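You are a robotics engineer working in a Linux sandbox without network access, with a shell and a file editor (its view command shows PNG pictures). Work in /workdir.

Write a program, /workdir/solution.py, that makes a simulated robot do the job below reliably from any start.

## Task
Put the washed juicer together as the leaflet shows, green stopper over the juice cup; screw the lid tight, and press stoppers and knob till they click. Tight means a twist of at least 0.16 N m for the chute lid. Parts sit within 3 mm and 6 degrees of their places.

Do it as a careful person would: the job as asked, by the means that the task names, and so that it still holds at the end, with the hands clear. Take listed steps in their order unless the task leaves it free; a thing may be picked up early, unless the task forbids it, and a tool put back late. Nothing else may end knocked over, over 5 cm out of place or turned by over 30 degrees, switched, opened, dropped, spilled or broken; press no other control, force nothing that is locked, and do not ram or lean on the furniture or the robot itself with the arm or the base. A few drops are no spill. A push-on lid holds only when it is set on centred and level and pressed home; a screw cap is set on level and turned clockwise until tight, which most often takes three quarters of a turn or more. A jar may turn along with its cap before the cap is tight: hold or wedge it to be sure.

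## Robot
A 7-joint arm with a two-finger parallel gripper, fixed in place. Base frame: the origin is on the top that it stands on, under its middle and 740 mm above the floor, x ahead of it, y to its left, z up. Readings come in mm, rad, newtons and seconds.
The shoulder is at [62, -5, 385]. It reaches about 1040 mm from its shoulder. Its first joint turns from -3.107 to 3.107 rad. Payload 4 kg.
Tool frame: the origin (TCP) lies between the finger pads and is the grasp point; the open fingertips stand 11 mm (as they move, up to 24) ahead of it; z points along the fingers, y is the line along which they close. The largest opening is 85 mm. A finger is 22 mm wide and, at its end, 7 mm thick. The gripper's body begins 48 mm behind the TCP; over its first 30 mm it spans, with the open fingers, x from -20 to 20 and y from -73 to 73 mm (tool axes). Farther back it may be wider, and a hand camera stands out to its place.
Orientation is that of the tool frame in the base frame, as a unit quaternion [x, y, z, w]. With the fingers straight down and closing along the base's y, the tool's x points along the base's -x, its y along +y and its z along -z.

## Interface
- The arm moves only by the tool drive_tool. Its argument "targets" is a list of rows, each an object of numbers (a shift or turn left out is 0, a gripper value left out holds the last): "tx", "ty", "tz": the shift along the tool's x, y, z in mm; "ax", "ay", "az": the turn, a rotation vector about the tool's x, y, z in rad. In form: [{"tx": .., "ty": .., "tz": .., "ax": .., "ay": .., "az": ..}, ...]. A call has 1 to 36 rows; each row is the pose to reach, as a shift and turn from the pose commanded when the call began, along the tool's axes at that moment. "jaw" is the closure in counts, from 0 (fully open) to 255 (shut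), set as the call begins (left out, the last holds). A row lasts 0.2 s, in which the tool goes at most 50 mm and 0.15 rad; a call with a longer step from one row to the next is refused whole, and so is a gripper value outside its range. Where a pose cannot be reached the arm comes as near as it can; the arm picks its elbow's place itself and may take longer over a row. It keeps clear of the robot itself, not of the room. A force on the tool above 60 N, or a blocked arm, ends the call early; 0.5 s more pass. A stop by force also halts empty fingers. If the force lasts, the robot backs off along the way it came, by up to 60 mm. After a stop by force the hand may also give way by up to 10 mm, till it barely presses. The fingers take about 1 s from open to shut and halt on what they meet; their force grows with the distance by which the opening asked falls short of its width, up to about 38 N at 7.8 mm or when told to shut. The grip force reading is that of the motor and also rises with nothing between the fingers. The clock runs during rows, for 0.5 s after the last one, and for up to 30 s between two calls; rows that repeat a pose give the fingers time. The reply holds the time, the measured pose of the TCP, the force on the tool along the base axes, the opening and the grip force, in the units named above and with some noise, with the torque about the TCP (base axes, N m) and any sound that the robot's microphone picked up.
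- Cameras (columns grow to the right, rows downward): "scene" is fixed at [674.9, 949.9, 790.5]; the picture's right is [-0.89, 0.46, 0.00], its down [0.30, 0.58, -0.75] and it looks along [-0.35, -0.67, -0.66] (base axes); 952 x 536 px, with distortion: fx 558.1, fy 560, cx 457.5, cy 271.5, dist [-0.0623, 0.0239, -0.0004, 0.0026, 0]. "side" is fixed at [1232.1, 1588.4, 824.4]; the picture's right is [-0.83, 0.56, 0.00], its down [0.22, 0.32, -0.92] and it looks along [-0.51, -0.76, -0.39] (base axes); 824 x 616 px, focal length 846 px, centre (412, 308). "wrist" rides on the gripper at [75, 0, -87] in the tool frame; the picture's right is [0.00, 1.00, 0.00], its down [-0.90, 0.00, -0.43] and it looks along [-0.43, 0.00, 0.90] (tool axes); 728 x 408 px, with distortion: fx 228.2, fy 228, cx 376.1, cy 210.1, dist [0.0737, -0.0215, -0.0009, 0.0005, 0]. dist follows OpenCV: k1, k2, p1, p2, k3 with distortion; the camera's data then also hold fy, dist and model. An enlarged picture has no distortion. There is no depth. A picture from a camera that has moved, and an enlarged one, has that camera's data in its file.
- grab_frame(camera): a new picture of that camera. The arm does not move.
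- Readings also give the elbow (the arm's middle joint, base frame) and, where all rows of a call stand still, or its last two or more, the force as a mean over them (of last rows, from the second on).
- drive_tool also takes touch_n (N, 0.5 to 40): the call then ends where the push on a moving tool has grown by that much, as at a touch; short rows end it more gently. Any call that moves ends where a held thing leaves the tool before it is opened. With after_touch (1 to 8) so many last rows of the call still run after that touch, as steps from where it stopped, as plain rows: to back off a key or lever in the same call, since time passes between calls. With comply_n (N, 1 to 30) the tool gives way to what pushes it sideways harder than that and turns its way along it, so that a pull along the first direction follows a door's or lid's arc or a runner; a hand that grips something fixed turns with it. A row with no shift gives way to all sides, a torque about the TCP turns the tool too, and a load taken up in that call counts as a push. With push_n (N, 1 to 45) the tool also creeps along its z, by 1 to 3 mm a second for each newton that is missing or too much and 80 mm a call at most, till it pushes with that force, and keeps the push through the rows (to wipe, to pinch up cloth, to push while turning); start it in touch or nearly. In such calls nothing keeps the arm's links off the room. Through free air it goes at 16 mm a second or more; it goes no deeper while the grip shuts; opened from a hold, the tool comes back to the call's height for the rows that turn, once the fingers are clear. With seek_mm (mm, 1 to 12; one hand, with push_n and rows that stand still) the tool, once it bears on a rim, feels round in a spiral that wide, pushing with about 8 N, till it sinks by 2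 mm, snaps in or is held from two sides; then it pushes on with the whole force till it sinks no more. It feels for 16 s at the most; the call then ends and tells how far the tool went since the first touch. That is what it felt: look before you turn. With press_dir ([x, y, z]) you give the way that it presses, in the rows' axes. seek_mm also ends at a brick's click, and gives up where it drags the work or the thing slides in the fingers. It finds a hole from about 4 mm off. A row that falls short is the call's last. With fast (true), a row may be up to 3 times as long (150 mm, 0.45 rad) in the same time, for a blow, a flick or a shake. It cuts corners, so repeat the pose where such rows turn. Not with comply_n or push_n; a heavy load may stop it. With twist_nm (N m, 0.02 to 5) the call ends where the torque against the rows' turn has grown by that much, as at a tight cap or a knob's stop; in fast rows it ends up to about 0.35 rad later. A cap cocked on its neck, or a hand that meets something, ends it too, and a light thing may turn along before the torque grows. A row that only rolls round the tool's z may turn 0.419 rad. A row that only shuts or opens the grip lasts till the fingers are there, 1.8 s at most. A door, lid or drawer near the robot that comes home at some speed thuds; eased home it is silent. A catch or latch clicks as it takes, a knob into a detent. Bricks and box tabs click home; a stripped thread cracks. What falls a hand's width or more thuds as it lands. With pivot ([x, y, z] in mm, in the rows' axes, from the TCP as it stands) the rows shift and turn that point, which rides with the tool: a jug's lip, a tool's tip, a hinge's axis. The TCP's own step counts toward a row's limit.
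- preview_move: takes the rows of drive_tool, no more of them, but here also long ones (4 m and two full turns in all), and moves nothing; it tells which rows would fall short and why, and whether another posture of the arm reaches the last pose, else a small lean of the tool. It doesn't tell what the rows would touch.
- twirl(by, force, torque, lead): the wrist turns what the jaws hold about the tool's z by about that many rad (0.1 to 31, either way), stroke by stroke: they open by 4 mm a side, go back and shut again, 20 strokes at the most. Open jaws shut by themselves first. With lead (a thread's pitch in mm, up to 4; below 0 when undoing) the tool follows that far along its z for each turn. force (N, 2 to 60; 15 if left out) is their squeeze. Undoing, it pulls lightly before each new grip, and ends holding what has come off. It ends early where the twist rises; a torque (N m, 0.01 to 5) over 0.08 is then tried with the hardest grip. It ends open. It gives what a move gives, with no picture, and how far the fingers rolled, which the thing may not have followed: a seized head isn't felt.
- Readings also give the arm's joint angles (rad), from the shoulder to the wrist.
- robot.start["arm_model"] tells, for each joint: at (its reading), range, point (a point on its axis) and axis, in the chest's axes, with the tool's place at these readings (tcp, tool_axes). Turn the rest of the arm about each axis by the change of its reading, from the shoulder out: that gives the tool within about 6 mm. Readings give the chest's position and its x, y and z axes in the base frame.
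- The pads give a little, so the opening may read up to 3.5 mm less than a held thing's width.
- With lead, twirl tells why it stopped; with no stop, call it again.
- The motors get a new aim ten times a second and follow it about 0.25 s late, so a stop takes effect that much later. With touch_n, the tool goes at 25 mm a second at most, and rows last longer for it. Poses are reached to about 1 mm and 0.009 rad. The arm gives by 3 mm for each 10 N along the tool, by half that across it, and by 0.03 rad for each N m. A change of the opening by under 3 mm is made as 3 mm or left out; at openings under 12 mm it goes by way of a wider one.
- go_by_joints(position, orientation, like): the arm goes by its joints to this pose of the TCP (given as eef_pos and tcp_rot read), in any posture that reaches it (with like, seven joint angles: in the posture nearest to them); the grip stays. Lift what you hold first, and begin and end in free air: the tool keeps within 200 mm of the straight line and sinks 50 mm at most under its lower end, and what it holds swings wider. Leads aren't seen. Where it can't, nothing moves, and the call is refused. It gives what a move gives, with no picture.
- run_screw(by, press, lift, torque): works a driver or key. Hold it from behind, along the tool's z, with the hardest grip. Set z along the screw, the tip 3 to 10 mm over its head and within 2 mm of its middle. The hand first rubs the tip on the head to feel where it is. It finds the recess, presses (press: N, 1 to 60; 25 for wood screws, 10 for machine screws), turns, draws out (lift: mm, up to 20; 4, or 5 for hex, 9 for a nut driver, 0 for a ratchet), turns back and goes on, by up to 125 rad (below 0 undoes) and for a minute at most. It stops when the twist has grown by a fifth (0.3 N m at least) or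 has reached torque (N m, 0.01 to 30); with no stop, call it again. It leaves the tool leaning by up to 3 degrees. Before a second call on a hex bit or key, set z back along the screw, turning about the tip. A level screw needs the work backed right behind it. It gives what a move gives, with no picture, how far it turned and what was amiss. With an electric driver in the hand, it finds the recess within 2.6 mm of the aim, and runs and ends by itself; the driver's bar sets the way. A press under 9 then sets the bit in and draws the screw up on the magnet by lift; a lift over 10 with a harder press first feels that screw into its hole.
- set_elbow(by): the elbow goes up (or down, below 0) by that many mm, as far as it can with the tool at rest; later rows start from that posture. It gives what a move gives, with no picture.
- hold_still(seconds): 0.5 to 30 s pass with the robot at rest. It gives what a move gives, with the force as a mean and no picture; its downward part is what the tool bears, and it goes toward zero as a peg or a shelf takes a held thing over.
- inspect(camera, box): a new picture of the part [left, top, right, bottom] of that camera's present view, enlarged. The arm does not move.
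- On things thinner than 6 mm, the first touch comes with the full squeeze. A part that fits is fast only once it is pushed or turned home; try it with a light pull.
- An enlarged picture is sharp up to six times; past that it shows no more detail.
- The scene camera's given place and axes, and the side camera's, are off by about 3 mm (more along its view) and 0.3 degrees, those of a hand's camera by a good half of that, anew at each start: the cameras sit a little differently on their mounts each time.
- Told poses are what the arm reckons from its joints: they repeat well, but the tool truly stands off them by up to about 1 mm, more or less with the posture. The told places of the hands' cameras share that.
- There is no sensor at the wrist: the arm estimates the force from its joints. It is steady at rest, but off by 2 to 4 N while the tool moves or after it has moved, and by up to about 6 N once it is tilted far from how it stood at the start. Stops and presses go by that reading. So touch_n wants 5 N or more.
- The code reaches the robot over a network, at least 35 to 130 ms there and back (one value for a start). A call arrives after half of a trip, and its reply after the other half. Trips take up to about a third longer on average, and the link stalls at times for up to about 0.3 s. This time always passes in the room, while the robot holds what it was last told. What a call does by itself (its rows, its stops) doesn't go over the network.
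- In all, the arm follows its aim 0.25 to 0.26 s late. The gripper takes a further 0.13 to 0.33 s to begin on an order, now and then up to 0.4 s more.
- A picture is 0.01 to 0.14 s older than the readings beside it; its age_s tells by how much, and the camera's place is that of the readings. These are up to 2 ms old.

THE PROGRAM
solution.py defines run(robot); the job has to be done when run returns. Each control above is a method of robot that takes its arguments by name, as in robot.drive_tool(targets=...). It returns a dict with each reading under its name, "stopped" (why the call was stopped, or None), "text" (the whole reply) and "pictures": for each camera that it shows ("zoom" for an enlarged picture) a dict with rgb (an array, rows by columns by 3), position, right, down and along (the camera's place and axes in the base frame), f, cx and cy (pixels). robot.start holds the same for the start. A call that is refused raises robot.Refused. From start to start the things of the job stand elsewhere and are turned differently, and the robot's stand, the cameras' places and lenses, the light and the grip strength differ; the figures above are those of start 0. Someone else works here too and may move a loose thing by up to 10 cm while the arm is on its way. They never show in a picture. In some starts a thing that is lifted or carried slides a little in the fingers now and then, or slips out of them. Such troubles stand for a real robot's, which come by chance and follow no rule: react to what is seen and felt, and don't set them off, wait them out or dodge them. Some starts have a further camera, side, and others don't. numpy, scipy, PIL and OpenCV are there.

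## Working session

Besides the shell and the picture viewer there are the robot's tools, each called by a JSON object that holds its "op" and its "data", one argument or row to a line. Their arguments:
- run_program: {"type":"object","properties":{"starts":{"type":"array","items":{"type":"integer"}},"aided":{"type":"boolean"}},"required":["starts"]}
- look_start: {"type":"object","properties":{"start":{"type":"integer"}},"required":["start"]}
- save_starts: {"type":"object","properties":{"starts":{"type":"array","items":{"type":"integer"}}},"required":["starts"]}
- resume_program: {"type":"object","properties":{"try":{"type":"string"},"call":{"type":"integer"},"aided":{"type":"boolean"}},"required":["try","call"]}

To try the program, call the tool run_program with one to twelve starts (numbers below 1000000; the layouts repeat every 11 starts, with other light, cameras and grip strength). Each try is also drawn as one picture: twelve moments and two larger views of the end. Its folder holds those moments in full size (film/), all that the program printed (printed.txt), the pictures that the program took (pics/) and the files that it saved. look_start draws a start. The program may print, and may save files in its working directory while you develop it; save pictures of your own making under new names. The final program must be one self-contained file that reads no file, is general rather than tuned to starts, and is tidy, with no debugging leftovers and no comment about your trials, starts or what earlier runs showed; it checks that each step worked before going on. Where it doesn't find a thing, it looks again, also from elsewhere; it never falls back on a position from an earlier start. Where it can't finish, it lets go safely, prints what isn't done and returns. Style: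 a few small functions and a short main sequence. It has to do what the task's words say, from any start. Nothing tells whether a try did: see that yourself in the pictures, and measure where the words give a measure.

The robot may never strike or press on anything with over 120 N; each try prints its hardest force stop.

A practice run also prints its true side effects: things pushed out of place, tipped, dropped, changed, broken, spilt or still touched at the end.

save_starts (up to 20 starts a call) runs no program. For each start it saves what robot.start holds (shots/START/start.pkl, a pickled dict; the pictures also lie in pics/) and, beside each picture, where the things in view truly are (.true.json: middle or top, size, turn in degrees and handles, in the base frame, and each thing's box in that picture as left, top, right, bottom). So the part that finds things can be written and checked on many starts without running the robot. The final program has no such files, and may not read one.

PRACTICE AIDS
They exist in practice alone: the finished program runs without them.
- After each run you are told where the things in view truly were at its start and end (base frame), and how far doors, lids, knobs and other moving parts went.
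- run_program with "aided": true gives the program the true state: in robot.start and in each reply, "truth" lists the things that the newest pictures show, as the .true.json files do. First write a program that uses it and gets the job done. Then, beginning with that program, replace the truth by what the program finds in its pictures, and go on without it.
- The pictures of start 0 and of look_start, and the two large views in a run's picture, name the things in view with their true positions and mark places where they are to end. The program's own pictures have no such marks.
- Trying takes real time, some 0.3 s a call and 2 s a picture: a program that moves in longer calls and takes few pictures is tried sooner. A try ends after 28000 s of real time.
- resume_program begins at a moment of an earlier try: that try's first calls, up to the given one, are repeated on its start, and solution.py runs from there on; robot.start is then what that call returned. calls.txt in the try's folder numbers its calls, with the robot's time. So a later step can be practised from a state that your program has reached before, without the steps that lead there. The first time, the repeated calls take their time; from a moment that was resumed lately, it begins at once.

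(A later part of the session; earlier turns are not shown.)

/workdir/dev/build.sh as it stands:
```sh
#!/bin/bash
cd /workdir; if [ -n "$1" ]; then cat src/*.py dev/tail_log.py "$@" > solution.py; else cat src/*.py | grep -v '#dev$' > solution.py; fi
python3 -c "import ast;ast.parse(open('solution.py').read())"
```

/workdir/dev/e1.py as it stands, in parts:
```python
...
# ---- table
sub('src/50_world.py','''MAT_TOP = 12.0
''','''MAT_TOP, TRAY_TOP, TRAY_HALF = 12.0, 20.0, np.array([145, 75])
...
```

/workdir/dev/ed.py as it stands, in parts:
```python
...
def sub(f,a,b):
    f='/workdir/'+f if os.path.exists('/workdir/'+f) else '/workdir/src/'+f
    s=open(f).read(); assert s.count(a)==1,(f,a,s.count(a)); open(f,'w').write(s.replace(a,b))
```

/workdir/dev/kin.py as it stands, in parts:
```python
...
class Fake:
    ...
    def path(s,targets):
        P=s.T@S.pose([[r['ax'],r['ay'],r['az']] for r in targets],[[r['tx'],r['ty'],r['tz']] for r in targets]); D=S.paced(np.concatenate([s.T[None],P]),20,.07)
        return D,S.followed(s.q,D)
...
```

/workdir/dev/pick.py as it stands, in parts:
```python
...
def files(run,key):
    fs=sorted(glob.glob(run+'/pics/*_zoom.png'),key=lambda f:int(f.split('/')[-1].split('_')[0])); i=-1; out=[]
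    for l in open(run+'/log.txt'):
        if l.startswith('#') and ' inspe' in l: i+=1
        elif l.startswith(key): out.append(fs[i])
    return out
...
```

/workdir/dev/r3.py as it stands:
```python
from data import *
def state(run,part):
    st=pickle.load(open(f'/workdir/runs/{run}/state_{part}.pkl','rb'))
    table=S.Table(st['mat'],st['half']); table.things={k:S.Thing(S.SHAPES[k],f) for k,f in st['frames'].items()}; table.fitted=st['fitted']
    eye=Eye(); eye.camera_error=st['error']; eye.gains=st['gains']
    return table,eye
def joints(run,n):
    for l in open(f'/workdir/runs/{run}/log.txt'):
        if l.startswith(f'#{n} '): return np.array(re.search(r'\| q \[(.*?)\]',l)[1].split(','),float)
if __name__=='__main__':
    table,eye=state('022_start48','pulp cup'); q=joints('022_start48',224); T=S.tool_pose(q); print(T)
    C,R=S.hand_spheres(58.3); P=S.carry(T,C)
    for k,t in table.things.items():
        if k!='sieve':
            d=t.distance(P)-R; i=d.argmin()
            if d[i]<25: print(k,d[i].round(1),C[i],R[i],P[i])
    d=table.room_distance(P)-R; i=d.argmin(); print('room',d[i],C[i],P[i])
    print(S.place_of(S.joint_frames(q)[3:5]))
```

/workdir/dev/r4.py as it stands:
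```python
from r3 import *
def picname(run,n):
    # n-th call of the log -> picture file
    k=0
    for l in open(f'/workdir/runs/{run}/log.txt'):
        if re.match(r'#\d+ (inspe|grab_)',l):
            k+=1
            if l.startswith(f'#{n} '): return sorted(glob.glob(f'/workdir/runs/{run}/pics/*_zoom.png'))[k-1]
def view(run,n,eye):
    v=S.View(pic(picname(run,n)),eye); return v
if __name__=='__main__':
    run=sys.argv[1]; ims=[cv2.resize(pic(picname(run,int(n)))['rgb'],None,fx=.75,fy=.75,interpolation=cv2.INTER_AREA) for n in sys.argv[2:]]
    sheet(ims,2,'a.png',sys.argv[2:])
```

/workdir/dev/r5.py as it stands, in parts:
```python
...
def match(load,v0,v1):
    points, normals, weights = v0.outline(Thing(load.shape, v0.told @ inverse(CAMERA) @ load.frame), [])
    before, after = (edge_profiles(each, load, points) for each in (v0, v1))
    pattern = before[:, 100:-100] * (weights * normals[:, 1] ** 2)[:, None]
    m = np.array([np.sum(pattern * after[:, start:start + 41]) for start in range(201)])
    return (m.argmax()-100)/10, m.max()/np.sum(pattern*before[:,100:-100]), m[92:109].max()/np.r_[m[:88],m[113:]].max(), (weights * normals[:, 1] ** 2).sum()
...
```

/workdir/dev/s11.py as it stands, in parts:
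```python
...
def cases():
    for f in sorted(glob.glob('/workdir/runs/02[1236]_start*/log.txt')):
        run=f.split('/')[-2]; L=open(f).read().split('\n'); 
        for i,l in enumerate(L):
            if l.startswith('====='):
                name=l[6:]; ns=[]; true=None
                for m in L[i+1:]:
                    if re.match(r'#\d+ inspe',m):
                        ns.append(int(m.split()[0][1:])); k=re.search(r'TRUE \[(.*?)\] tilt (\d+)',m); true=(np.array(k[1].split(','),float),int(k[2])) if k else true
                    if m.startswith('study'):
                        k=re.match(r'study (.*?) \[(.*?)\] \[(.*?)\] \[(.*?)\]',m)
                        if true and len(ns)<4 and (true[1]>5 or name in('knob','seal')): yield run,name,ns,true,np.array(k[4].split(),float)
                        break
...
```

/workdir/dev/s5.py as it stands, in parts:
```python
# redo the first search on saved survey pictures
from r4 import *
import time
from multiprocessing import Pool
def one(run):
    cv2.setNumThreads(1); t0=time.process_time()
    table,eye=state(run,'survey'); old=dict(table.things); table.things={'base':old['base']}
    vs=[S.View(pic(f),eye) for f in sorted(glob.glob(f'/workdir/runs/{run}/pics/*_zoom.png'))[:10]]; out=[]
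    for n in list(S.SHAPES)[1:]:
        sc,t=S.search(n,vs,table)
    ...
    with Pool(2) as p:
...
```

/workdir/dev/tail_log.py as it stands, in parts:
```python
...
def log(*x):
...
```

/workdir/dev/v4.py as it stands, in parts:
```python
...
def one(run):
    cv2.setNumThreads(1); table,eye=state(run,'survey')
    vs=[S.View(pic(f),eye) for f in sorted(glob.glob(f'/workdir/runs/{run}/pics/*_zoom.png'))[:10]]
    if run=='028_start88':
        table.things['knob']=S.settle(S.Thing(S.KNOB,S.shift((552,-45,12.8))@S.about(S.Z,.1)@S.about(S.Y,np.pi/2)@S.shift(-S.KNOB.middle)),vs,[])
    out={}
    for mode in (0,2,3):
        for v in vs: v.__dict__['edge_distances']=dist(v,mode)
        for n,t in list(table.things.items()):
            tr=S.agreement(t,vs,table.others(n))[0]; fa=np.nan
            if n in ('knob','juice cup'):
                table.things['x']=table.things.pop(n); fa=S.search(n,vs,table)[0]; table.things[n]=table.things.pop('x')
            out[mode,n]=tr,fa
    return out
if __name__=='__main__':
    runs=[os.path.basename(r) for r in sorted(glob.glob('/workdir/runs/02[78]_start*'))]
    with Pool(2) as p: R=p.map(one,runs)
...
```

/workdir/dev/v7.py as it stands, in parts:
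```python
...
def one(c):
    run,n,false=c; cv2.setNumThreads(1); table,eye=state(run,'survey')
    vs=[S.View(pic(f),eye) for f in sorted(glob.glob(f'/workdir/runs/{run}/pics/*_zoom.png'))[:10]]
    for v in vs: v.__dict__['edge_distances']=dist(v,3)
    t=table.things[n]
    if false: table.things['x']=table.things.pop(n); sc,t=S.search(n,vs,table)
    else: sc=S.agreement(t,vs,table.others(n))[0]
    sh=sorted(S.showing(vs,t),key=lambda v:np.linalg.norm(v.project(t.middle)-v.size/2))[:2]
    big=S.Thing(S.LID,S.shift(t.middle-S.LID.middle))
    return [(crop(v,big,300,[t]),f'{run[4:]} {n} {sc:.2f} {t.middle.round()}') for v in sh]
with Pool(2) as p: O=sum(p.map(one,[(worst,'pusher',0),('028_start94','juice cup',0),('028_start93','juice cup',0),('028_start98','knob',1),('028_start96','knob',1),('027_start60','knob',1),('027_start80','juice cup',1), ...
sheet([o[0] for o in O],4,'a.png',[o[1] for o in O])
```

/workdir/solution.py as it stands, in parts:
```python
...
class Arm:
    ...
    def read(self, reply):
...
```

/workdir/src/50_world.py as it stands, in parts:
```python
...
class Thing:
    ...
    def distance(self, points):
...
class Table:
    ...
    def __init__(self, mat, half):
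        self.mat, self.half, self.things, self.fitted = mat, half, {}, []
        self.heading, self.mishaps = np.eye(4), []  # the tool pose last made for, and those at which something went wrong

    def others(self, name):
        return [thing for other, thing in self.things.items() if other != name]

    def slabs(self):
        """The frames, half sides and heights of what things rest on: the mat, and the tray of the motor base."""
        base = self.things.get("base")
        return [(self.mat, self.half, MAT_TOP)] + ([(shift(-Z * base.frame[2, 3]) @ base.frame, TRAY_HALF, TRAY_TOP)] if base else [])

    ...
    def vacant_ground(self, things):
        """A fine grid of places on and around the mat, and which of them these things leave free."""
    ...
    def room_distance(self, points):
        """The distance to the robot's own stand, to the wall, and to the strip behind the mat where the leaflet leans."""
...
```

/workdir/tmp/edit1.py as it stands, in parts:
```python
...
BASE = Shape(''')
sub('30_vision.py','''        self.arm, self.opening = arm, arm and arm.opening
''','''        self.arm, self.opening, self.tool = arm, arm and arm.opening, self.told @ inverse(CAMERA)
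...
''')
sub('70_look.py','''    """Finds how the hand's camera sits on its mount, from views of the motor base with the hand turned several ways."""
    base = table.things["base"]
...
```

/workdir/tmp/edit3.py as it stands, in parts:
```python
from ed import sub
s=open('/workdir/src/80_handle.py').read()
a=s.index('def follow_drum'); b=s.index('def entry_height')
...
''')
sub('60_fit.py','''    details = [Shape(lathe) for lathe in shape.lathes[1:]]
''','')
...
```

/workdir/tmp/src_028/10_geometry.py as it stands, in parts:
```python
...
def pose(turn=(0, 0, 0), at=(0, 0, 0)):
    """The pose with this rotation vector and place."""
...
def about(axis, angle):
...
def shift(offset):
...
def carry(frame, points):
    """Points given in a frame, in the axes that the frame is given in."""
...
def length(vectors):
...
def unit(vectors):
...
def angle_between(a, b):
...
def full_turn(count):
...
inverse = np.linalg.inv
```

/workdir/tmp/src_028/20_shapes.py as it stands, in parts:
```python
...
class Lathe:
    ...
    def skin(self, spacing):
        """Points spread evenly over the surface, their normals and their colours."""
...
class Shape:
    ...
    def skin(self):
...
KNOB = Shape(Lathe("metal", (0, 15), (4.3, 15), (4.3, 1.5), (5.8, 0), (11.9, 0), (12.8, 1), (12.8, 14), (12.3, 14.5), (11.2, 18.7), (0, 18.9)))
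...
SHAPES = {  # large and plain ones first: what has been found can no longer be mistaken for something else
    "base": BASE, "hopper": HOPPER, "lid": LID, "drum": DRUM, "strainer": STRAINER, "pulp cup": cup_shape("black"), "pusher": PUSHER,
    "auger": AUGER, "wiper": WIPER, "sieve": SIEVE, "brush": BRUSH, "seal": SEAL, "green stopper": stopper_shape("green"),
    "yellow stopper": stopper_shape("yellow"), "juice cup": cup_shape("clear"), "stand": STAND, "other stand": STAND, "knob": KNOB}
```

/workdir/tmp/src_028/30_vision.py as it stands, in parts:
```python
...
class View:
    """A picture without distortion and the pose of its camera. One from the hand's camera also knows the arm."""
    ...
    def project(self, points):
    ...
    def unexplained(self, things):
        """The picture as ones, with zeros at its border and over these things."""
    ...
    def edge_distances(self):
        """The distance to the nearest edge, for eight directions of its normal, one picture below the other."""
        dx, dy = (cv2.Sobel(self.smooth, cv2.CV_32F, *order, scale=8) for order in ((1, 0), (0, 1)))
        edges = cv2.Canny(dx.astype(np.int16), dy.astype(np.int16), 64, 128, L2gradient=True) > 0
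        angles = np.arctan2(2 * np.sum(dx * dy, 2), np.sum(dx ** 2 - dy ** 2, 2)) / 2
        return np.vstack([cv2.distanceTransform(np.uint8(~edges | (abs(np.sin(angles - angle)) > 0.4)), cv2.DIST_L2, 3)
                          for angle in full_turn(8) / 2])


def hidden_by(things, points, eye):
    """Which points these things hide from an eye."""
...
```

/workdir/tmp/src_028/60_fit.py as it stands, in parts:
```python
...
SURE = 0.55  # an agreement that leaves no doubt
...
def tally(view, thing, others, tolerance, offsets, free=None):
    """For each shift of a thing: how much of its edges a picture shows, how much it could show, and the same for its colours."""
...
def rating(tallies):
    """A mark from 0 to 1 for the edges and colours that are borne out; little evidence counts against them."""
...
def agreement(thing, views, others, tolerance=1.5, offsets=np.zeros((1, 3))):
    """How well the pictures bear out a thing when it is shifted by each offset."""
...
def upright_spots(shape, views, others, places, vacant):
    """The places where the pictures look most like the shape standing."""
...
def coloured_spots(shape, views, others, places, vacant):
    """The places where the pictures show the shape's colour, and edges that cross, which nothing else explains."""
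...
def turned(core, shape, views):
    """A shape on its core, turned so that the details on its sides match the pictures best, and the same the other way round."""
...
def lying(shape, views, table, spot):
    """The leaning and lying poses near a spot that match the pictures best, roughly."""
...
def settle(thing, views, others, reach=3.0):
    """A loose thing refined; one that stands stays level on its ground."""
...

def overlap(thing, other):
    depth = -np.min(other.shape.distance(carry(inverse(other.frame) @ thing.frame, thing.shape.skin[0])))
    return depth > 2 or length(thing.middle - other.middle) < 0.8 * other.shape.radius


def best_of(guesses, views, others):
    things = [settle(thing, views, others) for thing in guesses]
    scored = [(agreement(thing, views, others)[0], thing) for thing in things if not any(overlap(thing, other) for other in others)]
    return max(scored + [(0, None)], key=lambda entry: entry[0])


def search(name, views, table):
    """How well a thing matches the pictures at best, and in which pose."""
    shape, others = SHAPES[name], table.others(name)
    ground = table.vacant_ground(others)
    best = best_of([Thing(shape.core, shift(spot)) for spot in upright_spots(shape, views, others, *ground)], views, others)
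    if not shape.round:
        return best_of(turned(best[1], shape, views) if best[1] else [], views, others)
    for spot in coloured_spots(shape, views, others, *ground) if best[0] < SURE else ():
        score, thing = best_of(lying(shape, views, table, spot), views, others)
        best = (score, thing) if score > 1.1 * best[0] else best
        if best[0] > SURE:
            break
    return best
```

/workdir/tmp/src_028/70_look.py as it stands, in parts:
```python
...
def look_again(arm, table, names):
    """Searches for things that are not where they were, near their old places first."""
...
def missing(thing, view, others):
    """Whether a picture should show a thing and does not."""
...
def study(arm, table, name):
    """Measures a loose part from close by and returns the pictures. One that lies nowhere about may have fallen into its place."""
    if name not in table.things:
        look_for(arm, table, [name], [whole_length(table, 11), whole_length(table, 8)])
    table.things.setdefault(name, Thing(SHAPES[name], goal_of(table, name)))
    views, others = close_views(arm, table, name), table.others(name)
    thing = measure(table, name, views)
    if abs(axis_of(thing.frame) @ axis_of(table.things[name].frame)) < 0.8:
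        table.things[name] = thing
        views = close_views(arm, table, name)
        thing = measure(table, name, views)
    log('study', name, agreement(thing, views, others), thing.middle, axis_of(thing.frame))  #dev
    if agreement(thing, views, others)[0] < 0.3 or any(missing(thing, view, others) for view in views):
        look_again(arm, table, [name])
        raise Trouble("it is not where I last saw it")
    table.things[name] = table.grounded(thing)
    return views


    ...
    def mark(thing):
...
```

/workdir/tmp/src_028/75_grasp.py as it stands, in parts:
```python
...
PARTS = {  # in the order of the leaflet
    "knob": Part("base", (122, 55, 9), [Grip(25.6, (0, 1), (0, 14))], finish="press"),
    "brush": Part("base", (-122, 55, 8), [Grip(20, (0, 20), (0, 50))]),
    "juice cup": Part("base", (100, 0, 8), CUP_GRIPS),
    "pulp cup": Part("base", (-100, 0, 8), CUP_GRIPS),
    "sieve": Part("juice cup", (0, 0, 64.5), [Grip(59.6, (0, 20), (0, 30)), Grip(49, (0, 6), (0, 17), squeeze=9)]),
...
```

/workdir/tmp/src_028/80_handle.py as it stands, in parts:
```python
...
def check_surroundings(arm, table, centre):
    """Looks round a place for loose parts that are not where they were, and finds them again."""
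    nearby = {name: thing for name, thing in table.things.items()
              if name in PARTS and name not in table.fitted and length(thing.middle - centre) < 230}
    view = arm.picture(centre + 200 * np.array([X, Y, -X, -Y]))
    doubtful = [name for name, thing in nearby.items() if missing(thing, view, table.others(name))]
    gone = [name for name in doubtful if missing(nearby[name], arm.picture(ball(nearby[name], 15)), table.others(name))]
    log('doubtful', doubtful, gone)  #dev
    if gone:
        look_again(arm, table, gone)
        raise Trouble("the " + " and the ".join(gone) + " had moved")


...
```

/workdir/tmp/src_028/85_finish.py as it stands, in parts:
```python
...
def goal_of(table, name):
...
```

View /workdir/pics/a.png

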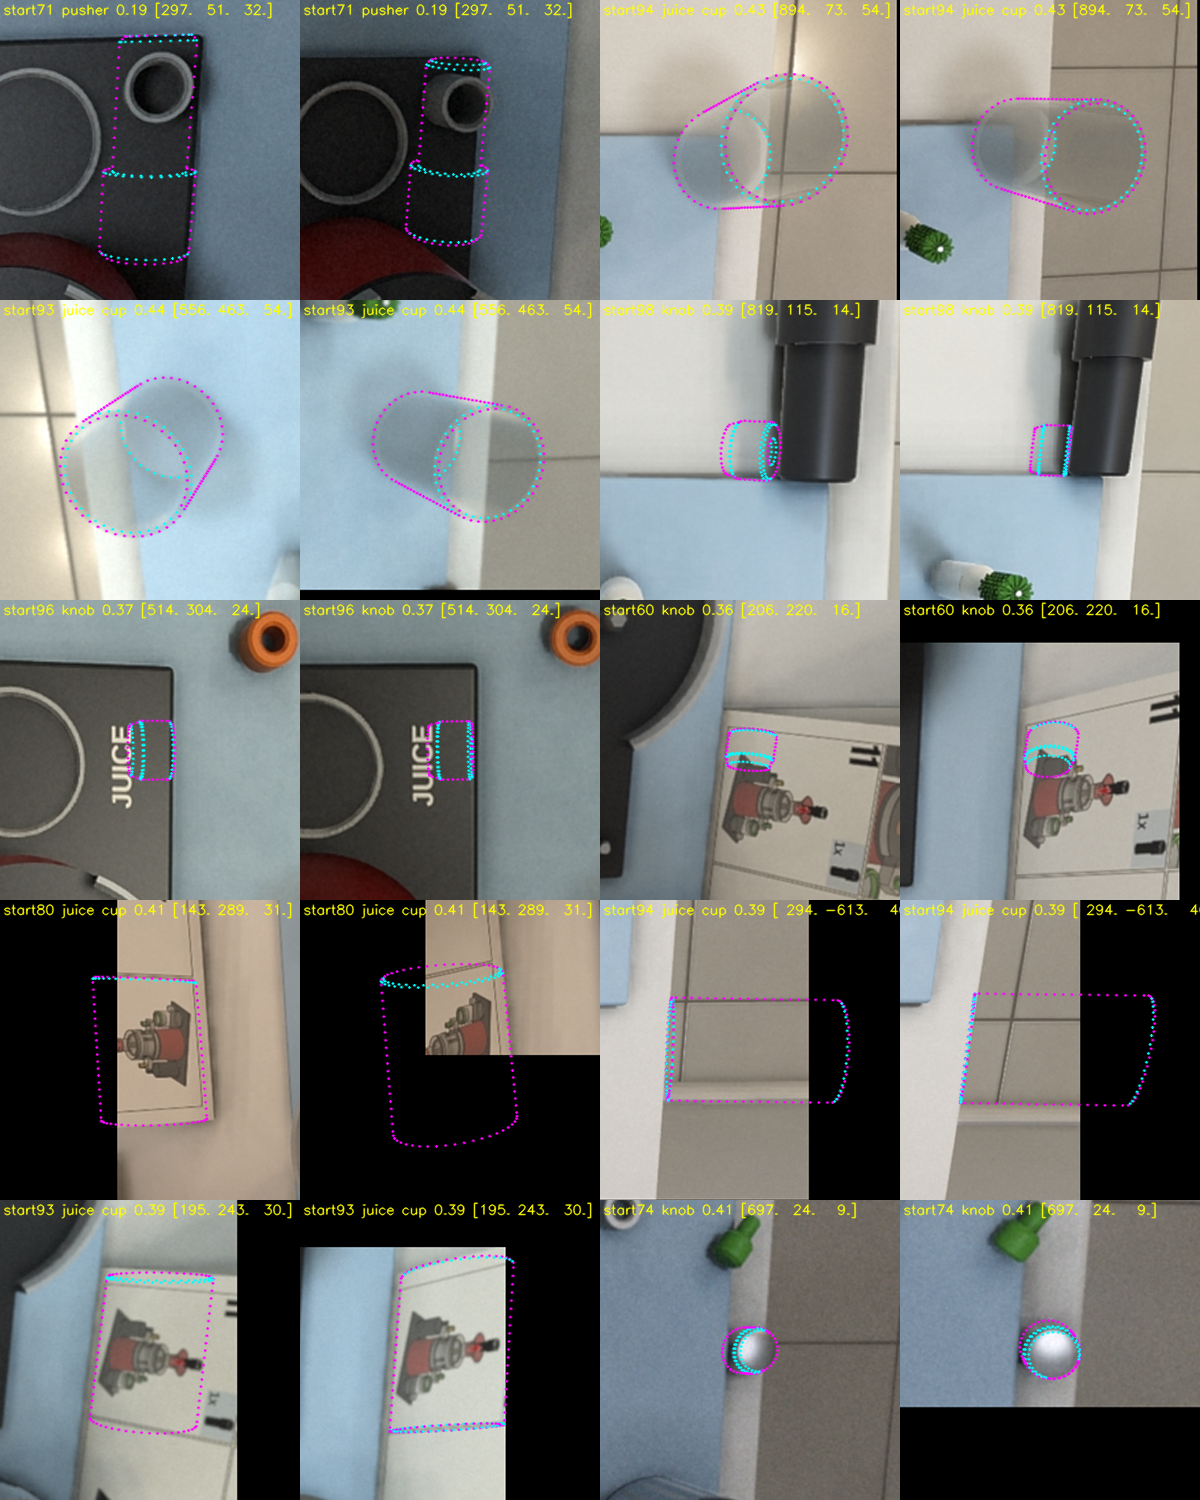

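```bash
cd /workdir/dev; cat > v8.py <<'E'
from r4 import *
from multiprocessing import Pool
MODES=[None,(7,30,.6,70,1.3),(7,20,.5,45,1.2),(7,15,.5,30,1.3),(7,10,.6,20,1.5),(9,15,.6,30,1.5),(7,15,.3,30,1.0),(5,10,.4,25,1.0)]
def edges(v,M):
    dx,dy=(cv2.Sobel(v.smooth,cv2.CV_32F,*o,scale=8) for o in ((1,0),(0,1)))
    angles = np.arctan2(2 * np.sum(dx * dy, 2), np.sum(dx ** 2 - dy ** 2, 2)) / 2
    lo,hi=64,128
    if M:
        m=np.hypot(dx,dy).max(2); n=np.percentile(m,30)
        floor=cv2.morphologyEx(cv2.blur(m,(3,3)),cv2.MORPH_OPEN,np.ones((M[0],)*2))
        k=(np.maximum(m-floor,0)/(m+1e-3))[...,None]; dx,dy=dx*k,dy*k; lo,hi=M[1]+M[2]*n,M[3]+M[4]*n
    e=cv2.Canny(dx.astype(np.int16),dy.astype(np.int16),lo,hi,L2gradient=True)>0
    return e,np.vstack([cv2.distanceTransform(np.uint8(~e | (abs(np.sin(angles - a)) > 0.4)), cv2.DIST_L2, 3) for a in S.full_turn(8) / 2])
def one(run):
    cv2.setNumThreads(1); table,eye=state(run,'survey')
    vs=[S.View(pic(f),eye) for f in sorted(glob.glob(f'/workdir/runs/{run}/pics/*_zoom.png'))[:10]]
    if run=='028_start88':
        table.things['knob']=S.settle(S.Thing(S.KNOB,S.shift((552,-45,12.8))@S.about(S.Z,.1)@S.about(S.Y,np.pi/2)@S.shift(-S.KNOB.middle)),vs,[])
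    masks=[]
    for v in vs:
        m=np.zeros(v.rgb.shape[:2],'u1'); c=lambda f,h,z:v.project(S.carry(f,np.array([[a*h[0],b*h[1],z] for a,b in((1,1),(1,-1),(-1,-1),(-1,1))]))).round().astype(np.int32)
        cv2.fillConvexPoly(m,c(table.mat,table.half-8,12),1); cv2.fillConvexPoly(m,c(table.things['base'].frame,S.TRAY_HALF+8,5),0)
        m*=cv2.erode(v.unexplained(table.things.values()),np.ones((5,5))).astype('u1'); m[330:]=0; masks.append(m>0)
    out=[]
    for M in MODES:
        es=[]
        for v in vs: e,v.__dict__['edge_distances']=edges(v,M); es.append(e)
        out.append([100*sum(e[m].sum() for e,m in zip(es,masks))/sum(m.sum() for m in masks)]+[S.agreement(table.things[n],vs,table.others(n))[0] for n in('juice cup','knob','brush','pusher')])
    return out
if __name__=='__main__':
    runs=[os.path.basename(r) for r in sorted(glob.glob('/workdir/runs/02[78]_start*'))]
    with Pool(2) as p: R=np.array(p.map(one,runs))
    for i,M in enumerate(MODES): print(M,'noise%',np.percentile(R[:,i,0],[0,50,100]).round(2),'cup',np.percentile(R[:,i,1],[0,10,50]).round(2),'knob',np.percentile(R[:,i,2],[0,10,50]).round(2),'brush',np.percentile(R[:,i,3],[0,50]).round(2),'false pusher',R[4,i,4].round(2))
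E
export OMP_NUM_THREADS=1 OPENBLAS_NUM_THREADS=1; time timeout 570 python3 v8.py
```

```text
None noise% [ 0.99  1.69 14.  ] cup [0.49 0.58 0.72] knob [0.44 0.47 0.54] brush [0.46 0.51] false pusher 0.43
(7, 30, 0.6, 70, 1.3) noise% [0.16 0.24 0.55] cup [0.43 0.46 0.59] knob [0.41 0.46 0.5 ] brush [0.45 0.5 ] false pusher 0.19
(7, 20, 0.5, 45, 1.2) noise% [0.3  0.52 1.09] cup [0.47 0.52 0.63] knob [0.43 0.46 0.53] brush [0.45 0.51] false pusher 0.21
(7, 15, 0.5, 30, 1.3) noise% [0.52 0.85 1.61] cup [0.47 0.52 0.64] knob [0.43 0.46 0.54] brush [0.45 0.51] false pusher 0.21
(7, 10, 0.6, 20, 1.5) noise% [0.65 1.09 1.65] cup [0.47 0.52 0.64] knob [0.44 0.46 0.54] brush [0.45 0.51] false pusher 0.21
(9, 15, 0.6, 30, 1.5) noise% [0.58 0.96 1.55] cup [0.48 0.54 0.66] knob [0.43 0.46 0.54] brush [0.45 0.51] false pusher 0.21
(7, 15, 0.3, 30, 1.0) noise% [0.82 1.48 3.98] cup [0.48 0.54 0.68] knob [0.44 0.47 0.55] brush [0.45 0.51] false pusher 0.25
(5, 10, 0.4, 25, 1.0) noise% [0.49 0.99 2.42] cup [0.46 0.52 0.66] knob [0.44 0.48 0.54] brush [0.45 0.51] false pusher 0.24
real	4m5.326s
user	6m36.343s
sys	0m3.474s
```

```bash
cd /workdir; cat > tmp/e.py <<'E'
from ed import sub
sub('30_vision.py','''        """The distance to the nearest edge, for eight directions of its normal, one picture below the other."""
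        dx, dy = (cv2.Sobel(self.smooth, cv2.CV_32F, *order, scale=8) for order in ((1, 0), (0, 1)))
        edges = cv2.Canny(dx.astype(np.int16), dy.astype(np.int16), 64, 128, L2gradient=True) > 0
''','''        """The distance to the nearest edge, for eight directions of its normal, one picture below the other.

        An edge has to stand out from the grain and from the slope around it, which a soft shadow does not."""
        dx, dy = (cv2.Sobel(self.smooth, cv2.CV_32F, *order, scale=8) for order in ((1, 0), (0, 1)))
        slope = np.hypot(dx, dy).max(2, keepdims=True)
        around = cv2.morphologyEx(cv2.blur(slope, (3, 3)), cv2.MORPH_OPEN, np.ones((7, 7)))[..., None]
        sharp, least = np.maximum(0, 1 - around / (slope + 1e-3)), 45 + 1.2 * np.percentile(slope, 30)
        edges = cv2.Canny(np.int16(dx * sharp), np.int16(dy * sharp), 0.43 * least, least, L2gradient=True) > 0
''')
sub('50_world.py','''        self.heading, self.mishaps = np.eye(4), []  # the tool pose last made for, and those at which something went wrong
''','''        self.heading, self.mishaps = np.eye(4), []  # the tool pose last made for, and those at which something went wrong
        self.blanks = []  # things that a close look did not bear out
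''')
sub('50_world.py','''    def slabs(self):''','''    def loose(self):
        return {name: thing for name, thing in self.things.items() if name in PARTS and name not in self.fitted}

    def credit(self, thing):
        """How far a match can be trusted: less for each time that the same was looked for there in vain."""
        return 0.85 ** sum(blank.shape is thing.shape and length(blank.middle - thing.middle) < 15 for blank in self.blanks)

    def slabs(self):''')
sub('60_fit.py','''def overlap(thing, other):
    depth = -np.min(other.shape.distance(carry(inverse(other.frame) @ thing.frame, thing.shape.skin[0])))
    return depth > 2 or length(thing.middle - other.middle) < 0.8 * other.shape.radius


def best_of(guesses, views, others):
    things = [settle(thing, views, others) for thing in guesses]
    scored = [(agreement(thing, views, others)[0], thing) for thing in things if not any(overlap(thing, other) for other in others)]
    return max(scored + [(0, None)], key=lambda entry: entry[0])
''','''def overlap(thing, other):
    """How deep a thing reaches into another."""
    return -np.min(other.distance(carry(thing.frame, thing.shape.skin[0])))


def best_of(guesses, views, table, others):
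    """Of the poses near these guesses the one that matches best and has room to be there, with its mark."""
    things = [thing for thing in (settle(guess, views, others) for guess in guesses) if table.room_distance(thing.middle) > 0
              and all(overlap(thing, other) < 2 and length(thing.middle - other.middle) > 0.8 * other.shape.radius for other in others)]
    marked = [(agreement(thing, views, others)[0] * table.credit(thing), thing) for thing in things]
    return max(marked + [(0, None)], key=lambda entry: entry[0])
''')
sub('60_fit.py','''    """How well a thing matches the pictures at best, and in which pose."""''','''    """How well a thing matches the pictures at best, and in which pose. Standing counts as likelier than lying."""''')
sub('60_fit.py','''    best = best_of([Thing(shape.core, shift(spot)) for spot in upright_spots(shape, views, others, *ground)], views, others)
    if not shape.round:
        return best_of(turned(best[1], shape, views) if best[1] else [], views, others)
    for spot in coloured_spots(shape, views, others, *ground) if best[0] < SURE else ():
        score, thing = best_of(lying(shape, views, table, spot), views, others)
        best = (score, thing) if score > 1.1 * best[0] else best
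        if best[0] > SURE:
            break
    return best
''','''    best = standing = best_of([Thing(shape.core, shift(spot)) for spot in upright_spots(shape, views, others, *ground)], views, table, others)
    if not shape.round:
        return best_of(turned(best[1], shape, views) if best[1] else [], views, table, others)
    for spot in coloured_spots(shape, views, others, *ground) if best[0] < SURE else ():
        score, thing = best_of(lying(shape, views, table, spot), views, table, others)
        best = (score, thing) if score > max(best[0], 1.1 * standing[0]) else best
        if best[0] > SURE:
            break
    return best
''')
sub('70_look.py','''    if agreement(thing, views, others)[0] < 0.3 or any(missing(thing, view, others) for view in views):
        look_again(arm, table, [name])
''','''    in_the_way = [other for other, loose in table.loose().items() if other != name and overlap(thing, loose) > 4]
    if in_the_way or agreement(thing, views, others)[0] < 0.3 or any(missing(thing, view, others) for view in views):
        table.blanks.append(table.things[name])
        look_again(arm, table, [name] + in_the_way)
''')
sub('80_handle.py','''    nearby = {name: thing for name, thing in table.things.items()
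              if name in PARTS and name not in table.fitted and length(thing.middle - centre) < 230}
''','''    nearby = {name: thing for name, thing in table.loose().items() if length(thing.middle - centre) < 230}
''')
E
PYTHONPATH=dev python3 tmp/e.py; grep -n "best_of\|overlap" src/*.py | cut -c1-120; cd dev;  export OMP_NUM_THREADS=1 OPENBLAS_NUM_THREADS=1; nohup python3 s5.py $(cd ../runs; ls -d 028_start* 027_start* | sort -r) > ../tmp/s5.txt 2>&1 &
sleep 560; cat /workdir/tmp/s5.txt
```

```text
src/60_fit.py:139:def overlap(thing, other):
src/60_fit.py:144:def best_of(guesses, views, table, others):
src/60_fit.py:147:              and all(overlap(thing, other) < 2 and length(thing.middle - other.middle) > 0.8 * other.
src/60_fit.py:156:    best = standing = best_of([Thing(shape.core, shift(spot)) for spot in upright_spots(shape, views, 
src/60_fit.py:158:        return best_of(turned(best[1], shape, views) if best[1] else [], views, table, others)
src/60_fit.py:160:        score, thing = best_of(lying(shape, views, table, spot), views, table, others)
src/70_look.py:145:    in_the_way = [other for other, loose in table.loose().items() if other != name and overlap(thing,
028_start98 ['knob 0.50 d3'] 153s
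028_start97 ['green stopper 0.56 d2'] 145s
028_start96 ['green stopper 0.54 d2'] 154s
028_start95 ['seal 0.52 d3'] 99s
028_start94 ['brush 0.47 d0', 'juice cup 0.47 d0'] 133s
028_start93 ['stand 0.67 d200', 'other stand 0.66 d200'] 147s
028_start92 ['brush 0.47 d0'] 130s
028_start91 [] 79s
```

```bash
cd /workdir; cat tmp/s5.txt; pgrep -fa s5.py | head -3
```

```text
028_start98 ['knob 0.50 d3'] 153s
028_start97 ['green stopper 0.56 d2'] 145s
028_start96 ['green stopper 0.54 d2'] 154s
028_start95 ['seal 0.52 d3'] 99s
028_start94 ['brush 0.47 d0', 'juice cup 0.47 d0'] 133s
028_start93 ['stand 0.67 d200', 'other stand 0.66 d200'] 147s
028_start92 ['brush 0.47 d0'] 130s
028_start91 [] 79s
028_start90 [] 111s
028_start89 [] 107s
028_start88 ['knob 0.43 d568'] 108s
027_start81 ['brush 0.45 d0'] 132s
027_start80 [] 83s
```

```bash
cd /workdir; for i in $(seq 56); do pgrep -f "python3.* s5.py" >/dev/null || break; sleep 10; done; tail -n +14 tmp/s5.txt; cd dev; cat > v9.py <<'E'
from r4 import *
for run in ('028_start88','027_start66','026_start66'):
    table,eye=state(run,'survey'); vs=[S.View(pic(f),eye) for f in sorted(glob.glob(f'/workdir/runs/{run}/pics/*_zoom.png'))[:10]]
    o=table.others('knob'); g=table.vacant_ground(o)
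    print(run,'upright',S.upright_spots(S.KNOB,vs,o,*g).round().tolist(),'coloured',S.coloured_spots(S.KNOB,vs,o,*g).round().tolist())
E
export OMP_NUM_THREADS=1 OPENBLAS_NUM_THREADS=1; timeout 100 python3 v9.py
```

```text
027_start76 ['knob 0.50 d5'] 175s
027_start75 [] 118s
027_start74 ['brush 0.48 d0', 'knob 0.45 d0'] 138s
027_start71 ['pusher 0.57 d616', 'brush 0.48 d0'] 156s
027_start67 [] 75s
027_start66 ['knob 0.43 d0'] 80s
027_start63 ['stand 0.63 d200', 'other stand 0.63 d200'] 92s
027_start60 [] 87s
028_start88 upright [[548.0, -45.0, 0.0], [511.0, 534.0, 12.0], [208.0, 374.0, 12.0], [190.0, 359.0, 12.0], [388.0, 90.0, 12.0]] coloured [[545.0, -45.0, 0.0], [358.0, 195.0, 20.0], [185.0, -346.0, 12.0], [367.0, 237.0, 20.0]]
027_start66 upright [[547.0, -47.0, 0.0], [513.0, 532.0, 12.0], [210.0, 376.0, 12.0], [189.0, 361.0, 12.0], [541.0, -23.0, 0.0]] coloured [[544.0, -47.0, 0.0], [357.0, 193.0, 20.0], [180.0, 535.0, 12.0], [184.0, -347.0, 12.0]]
026_start66 upright [[550.0, -46.0, 0.0], [513.0, 533.0, 12.0], [192.0, 361.0, 12.0], [382.0, -281.0, 12.0], [213.0, 376.0, 12.0]] coloured [[544.0, -46.0, 0.0], [358.0, 193.0, 20.0], [523.0, -346.0, 12.0], [183.0, 535.0, 12.0]]
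```

```bash
cd /workdir/dev; cat > v10.py <<'E'
# close views: new agreement and per-view rating at the logged poses
from r4 import *
from multiprocessing import Pool
names=list(S.PARTS)
def one(run):
    cv2.setNumThreads(1); out=[]; ns=[]; k=0; files=sorted(glob.glob(f'/workdir/runs/{run}/pics/*_zoom.png')); cur=None
    for l in open(f'/workdir/runs/{run}/log.txt'):
        if l.startswith('====='):
            cur=l[6:].strip(); i=names.index(cur); table,eye=state(run,names[i-1] if i else 'survey'); ns=[]
        if re.match(r'#\d+ (inspe|grab_)',l): ns.append(files[k]); k+=1
        m=re.match(r'study (.*?) \[(.*?)\] \[(.*?)\] \[(.*?)\]',l); b=re.match(r'before (.*?) ([\d.]+) [\d.]+ \[.*?\] \[(.*?)\] \[(.*?)\]',l)
        if (m or b) and cur!='drum':
            g=m or b; mid,ax=np.array(g[3].split(),float),S.unit(np.array(g[4].split(),float)); sh=S.SHAPES[cur]
            t=S.Thing(sh,S.pose(S.unit(np.cross(S.Z,ax+1e-6*S.X))*S.angle_between(S.Z,ax),mid)@S.shift(-sh.middle))
            vs=[S.View(pic(f),eye) for f in ns[-(1 if b else 2):]]; o=table.others(cur)
            if b: vs[0].opening=40
            rs=[S.rating(S.tally(v,t,o,2.5,np.zeros((1,3)))[:,0]) for v in vs]
            out.append((run,cur,'study' if m else 'before',float(g[2]),S.agreement(t,vs,o)[0],min(rs),S.length(mid-S.carry(S.goal_of(table,cur),sh.middle))<12))
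    return out
if __name__=='__main__':
    runs=[os.path.basename(r) for r in sorted(glob.glob('/workdir/runs/02[78]_start*')) if not r.endswith('88')]
    with Pool(2) as p: R=sum(p.map(one,runs),[])
    for n in names:
        for kind,ng in (('study',0),('study',1),('before',0)):
            A=np.array([r[3:6] for r in R if r[1]==n and r[2]==kind and r[6]==ng and r[3]>.35])
            if len(A): print(f'{n:15}{kind:7}{ng} n{len(A):3} old',np.percentile(A[:,0],[0,50]).round(2),'new',np.percentile(A[:,1],[0,10,50]).round(2),'worst view',np.percentile(A[:,2],[0,10]).round(2))
    print([(r[0],r[1],r[2],r[3],round(r[4],2),round(r[5],2)) for r in R if r[4]<.36 and r[3]>.3])
E
export OMP_NUM_THREADS=1 OPENBLAS_NUM_THREADS=1; time timeout 570 python3 v10.py
```

```text
knob           study  0 n 21 old [0.52 0.64] new [0.44 0.56 0.64] worst view [0.42 0.46]
knob           study  1 n 20 old [0.41 0.57] new [0.36 0.48 0.55] worst view [0.31 0.41]
knob           before 0 n 20 old [0.43 0.55] new [0.43 0.48 0.54] worst view [0.44 0.51]
brush          study  0 n 23 old [0.48 0.56] new [0.42 0.48 0.53] worst view [0.38 0.43]
brush          study  1 n 23 old [0.42 0.56] new [0.31 0.42 0.51] worst view [0.3 0.4]
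brush          before 0 n 20 old [0.36 0.44] new [0.33 0.38 0.43] worst view [0.39 0.42]
juice cup      study  0 n 21 old [0.69 0.79] new [0.68 0.71 0.77] worst view [0.63 0.69]
juice cup      study  1 n 19 old [0.39 0.47] new [0.37 0.41 0.45] worst view [0.33 0.35]
juice cup      before 0 n 20 old [0.48 0.69] new [0.47 0.53 0.66] worst view [0.58 0.59]
pulp cup       study  0 n 31 old [0.62 0.78] new [0.58 0.67 0.78] worst view [0.52 0.63]
pulp cup       study  1 n 20 old [0.7  0.75] new [0.66 0.7  0.74] worst view [0.6  0.64]
pulp cup       before 0 n 30 old [0.54 0.7 ] new [0.49 0.57 0.68] worst view [0.61 0.64]
sieve          study  0 n 25 old [0.58 0.75] new [0.58 0.7  0.74] worst view [0.57 0.67]
sieve          study  1 n 20 old [0.59 0.74] new [0.59 0.71 0.74] worst view [0.6  0.68]
sieve          before 0 n 25 old [0.6 0.7] new [0.52 0.62 0.7 ] worst view [0.63 0.64]
yellow stopper study  0 n 21 old [0.45 0.68] new [0.32 0.6  0.65] worst view [0.4  0.52]
yellow stopper study  1 n 20 old [0.59 0.66] new [0.55 0.6  0.65] worst view [0.5  0.52]
yellow stopper before 0 n 21 old [0.41 0.53] new [0.41 0.44 0.53] worst view [0.44 0.48]
green stopper  study  0 n 27 old [0.57 0.73] new [0.44 0.52 0.7 ] worst view [0.35 0.48]
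green stopper  study  1 n 30 old [0.44 0.7 ] new [0.28 0.33 0.7 ] worst view [0.17 0.23]
green stopper  before 0 n 25 old [0.47 0.61] new [0.27 0.5  0.61] worst view [0.42 0.54]
seal           study  0 n 25 old [0.4  0.58] new [0.37 0.46 0.58] worst view [0.3  0.42]
seal           study  1 n 19 old [0.44 0.54] new [0.44 0.45 0.53] worst view [0.35 0.38]
seal           before 0 n 19 old [0.42 0.47] new [0.41 0.43 0.48] worst view [0.44 0.44]
wiper          study  0 n 20 old [0.64 0.7 ] new [0.62 0.65 0.68] worst view [0.6  0.62]
wiper          study  1 n 19 old [0.68 0.74] new [0.66 0.67 0.71] worst view [0.62 0.65]
wiper          before 0 n 20 old [0.44 0.64] new [0.38 0.54 0.59] worst view [0.5  0.58]
strainer       study  0 n 20 old [0.71 0.75] new [0.7  0.71 0.74] worst view [0.7  0.71]
strainer       study  1 n 19 old [0.42 0.48] new [0.4  0.42 0.46] worst view [0.37 0.4 ]
strainer       before 0 n 20 old [0.56 0.68] new [0.53 0.6  0.66] worst view [0.67 0.69]
auger          study  0 n 19 old [0.54 0.63] new [0.49 0.52 0.58] worst view [0.46 0.51]
auger          study  1 n 19 old [0.43 0.5 ] new [0.43 0.45 0.48] worst view [0.38 0.4 ]
auger          before 0 n 19 old [0.42 0.56] new [0.41 0.5  0.54] worst view [0.5  0.54]
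lid            study  0 n 20 old [0.65 0.72] new [0.63 0.65 0.71] worst view [0.6  0.61]
lid            study  1 n 38 old [0.57 0.67] new [0.56 0.6  0.63] worst view [0.53 0.57]
lid            before 0 n 20 old [0.55 0.69] new [0.55 0.6  0.67] worst view [0.59 0.64]
hopper         study  0 n 23 old [0.52 0.76] new [0.51 0.72 0.75] worst view [0.42 0.68]
hopper         study  1 n 19 old [0.76 0.82] new [0.77 0.79 0.81] worst view [0.74 0.75]
hopper         before 0 n 23 old [0.41 0.68] new [0.35 0.56 0.64] worst view [0.49 0.61]
pusher         study  0 n 28 old [0.6  0.74] new [0.61 0.67 0.72] worst view [0.59 0.63]
pusher         study  1 n 19 old [0.6  0.66] new [0.57 0.61 0.65] worst view [0.38 0.43]
pusher         before 0 n 28 old [0.41 0.6 ] new [0.39 0.5  0.61] worst view [0.53 0.55]
[('027_start66', 'knob', 'before', 0.35, np.float64(0.35), np.float64(0.4)), ('027_start66', 'knob', 'study', 0.41, np.float64(0.36), np.float64(0.31)), ('027_start66', 'brush', 'before', 0.33, np.float64(0.32), np.float64(0.37)), ('027_start66', 'juice cup', 'study', 0.34, np.float64(0.31), np.float64(0.28)), ('027_start66', 'yellow stopper', 'study', 0.45, np.float64(0.32), np.float64(0.4)), ('027_start66', 'seal', 'before', 0.34, np.float64(0.3), np.float64(0.37)), ('027_start66', 'hopper', 'before', 0.41, np.float64(0.35), np.float64(0.49)), ('027_start67', 'brush', 'before', 0.35, np.float64(0.34), np.float64(0.4)), ('027_start71', 'brush', 'study', 0.42, np.float64(0.31), np.float64(0.3)), ('027_start71', 'green stopper', 'before', 0.48, np.float64(0.27), np.float64(0.42)), ('027_start71', 'green stopper', 'study', 0.47, np.float64(0.32), np.float64(0.27)), ('027_start71', 'green stopper', 'study', 0.48, np.float64(0.34), np.float64(0.19)), ('027_start71', 'green stopper', 'before',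 0.37, np.float64(0.16), np.float64(0.24)), ('027_start71', 'green stopper', 'before', 0.38, np.float64(0.21), np.float64(0.29)), ('027_start71', 'green stopper', 'study', 0.44, np.float64(0.28), np.float64(0.31)), ('027_start71', 'green stopper', 'before', 0.45, np.float64(0.3), np.float64(0.42)), ('027_start71', 'green stopper', 'study', 0.44, np.float64(0.3), np.float64(0.17)), ('027_start71', 'green stopper', 'before', 0.36, np.float64(0.24), np.float64(0.3)), ('027_start71', 'green stopper', 'study', 0.46, np.float64(0.33), np.float64(0.32)), ('027_start71', 'green stopper', 'before', 0.34, np.float64(0.2), np.float64(0.24)), ('027_start76', 'seal', 'before', 0.35, np.float64(0.35), np.float64(0.37)), ('028_start92', 'seal', 'before', 0.32, np.float64(0.32), np.float64(0.34)), ('028_start95', 'brush', 'before', 0.44, np.float64(0.33), np.float64(0.39)), ('028_start95', 'seal', 'before', 0.35, np.float64(0.33), np.float64(0.36))]
real	4m40.353s
user	8m6.476s
sys	0m12.056s
```

```bash
cd /workdir/dev; export OMP_NUM_THREADS=1 OPENBLAS_NUM_THREADS=1; time timeout 575 python3 kin.py 0 5 8 10 2>&1 | cut -c1-180
```

```text
== 0 t 544 byj 5 elbow 4 cpu 140
  
== 5 t 537 byj 4 elbow 4 cpu 192
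  pusher:plan pusher 10 inf
== 8 t 529 byj 5 elbow 3 cpu 191
  pulp cup:plan pulp cup 10 inf
  pulp cup:route -4.6
  pulp cup:route -4.4
  LIMIT hopper [ 0.86  0.97  0.18  1.86 -2.01  0.76 -2.06] [ 0.97  0.4   0.33  1.63 -1.07  0.84 -3.2 ] move_part>put_down>travel>follow>drive
  LIMIT hopper [ 0.97  0.4   0.33  1.63 -1.07  0.84 -3.2 ] [ 0.98  0.44  0.2   1.56 -0.48  1.11 -2.34] fit_part>move_part>put_down>travel>go_by_joints
== 10 t 548 byj 3 elbow 0 cpu 203
  seal:plan seal 10 inf
  pusher:plan pusher 10 inf
real	6m47.493s
user	11m49.910s
sys	0m16.809s
```

```bash
cd /workdir; dev/build.sh dev/t_all.py; python3 -c "import ast;ast.parse(open('solution.py').read())"; cp -r src tmp/src_029
```

```text
(no output)
```

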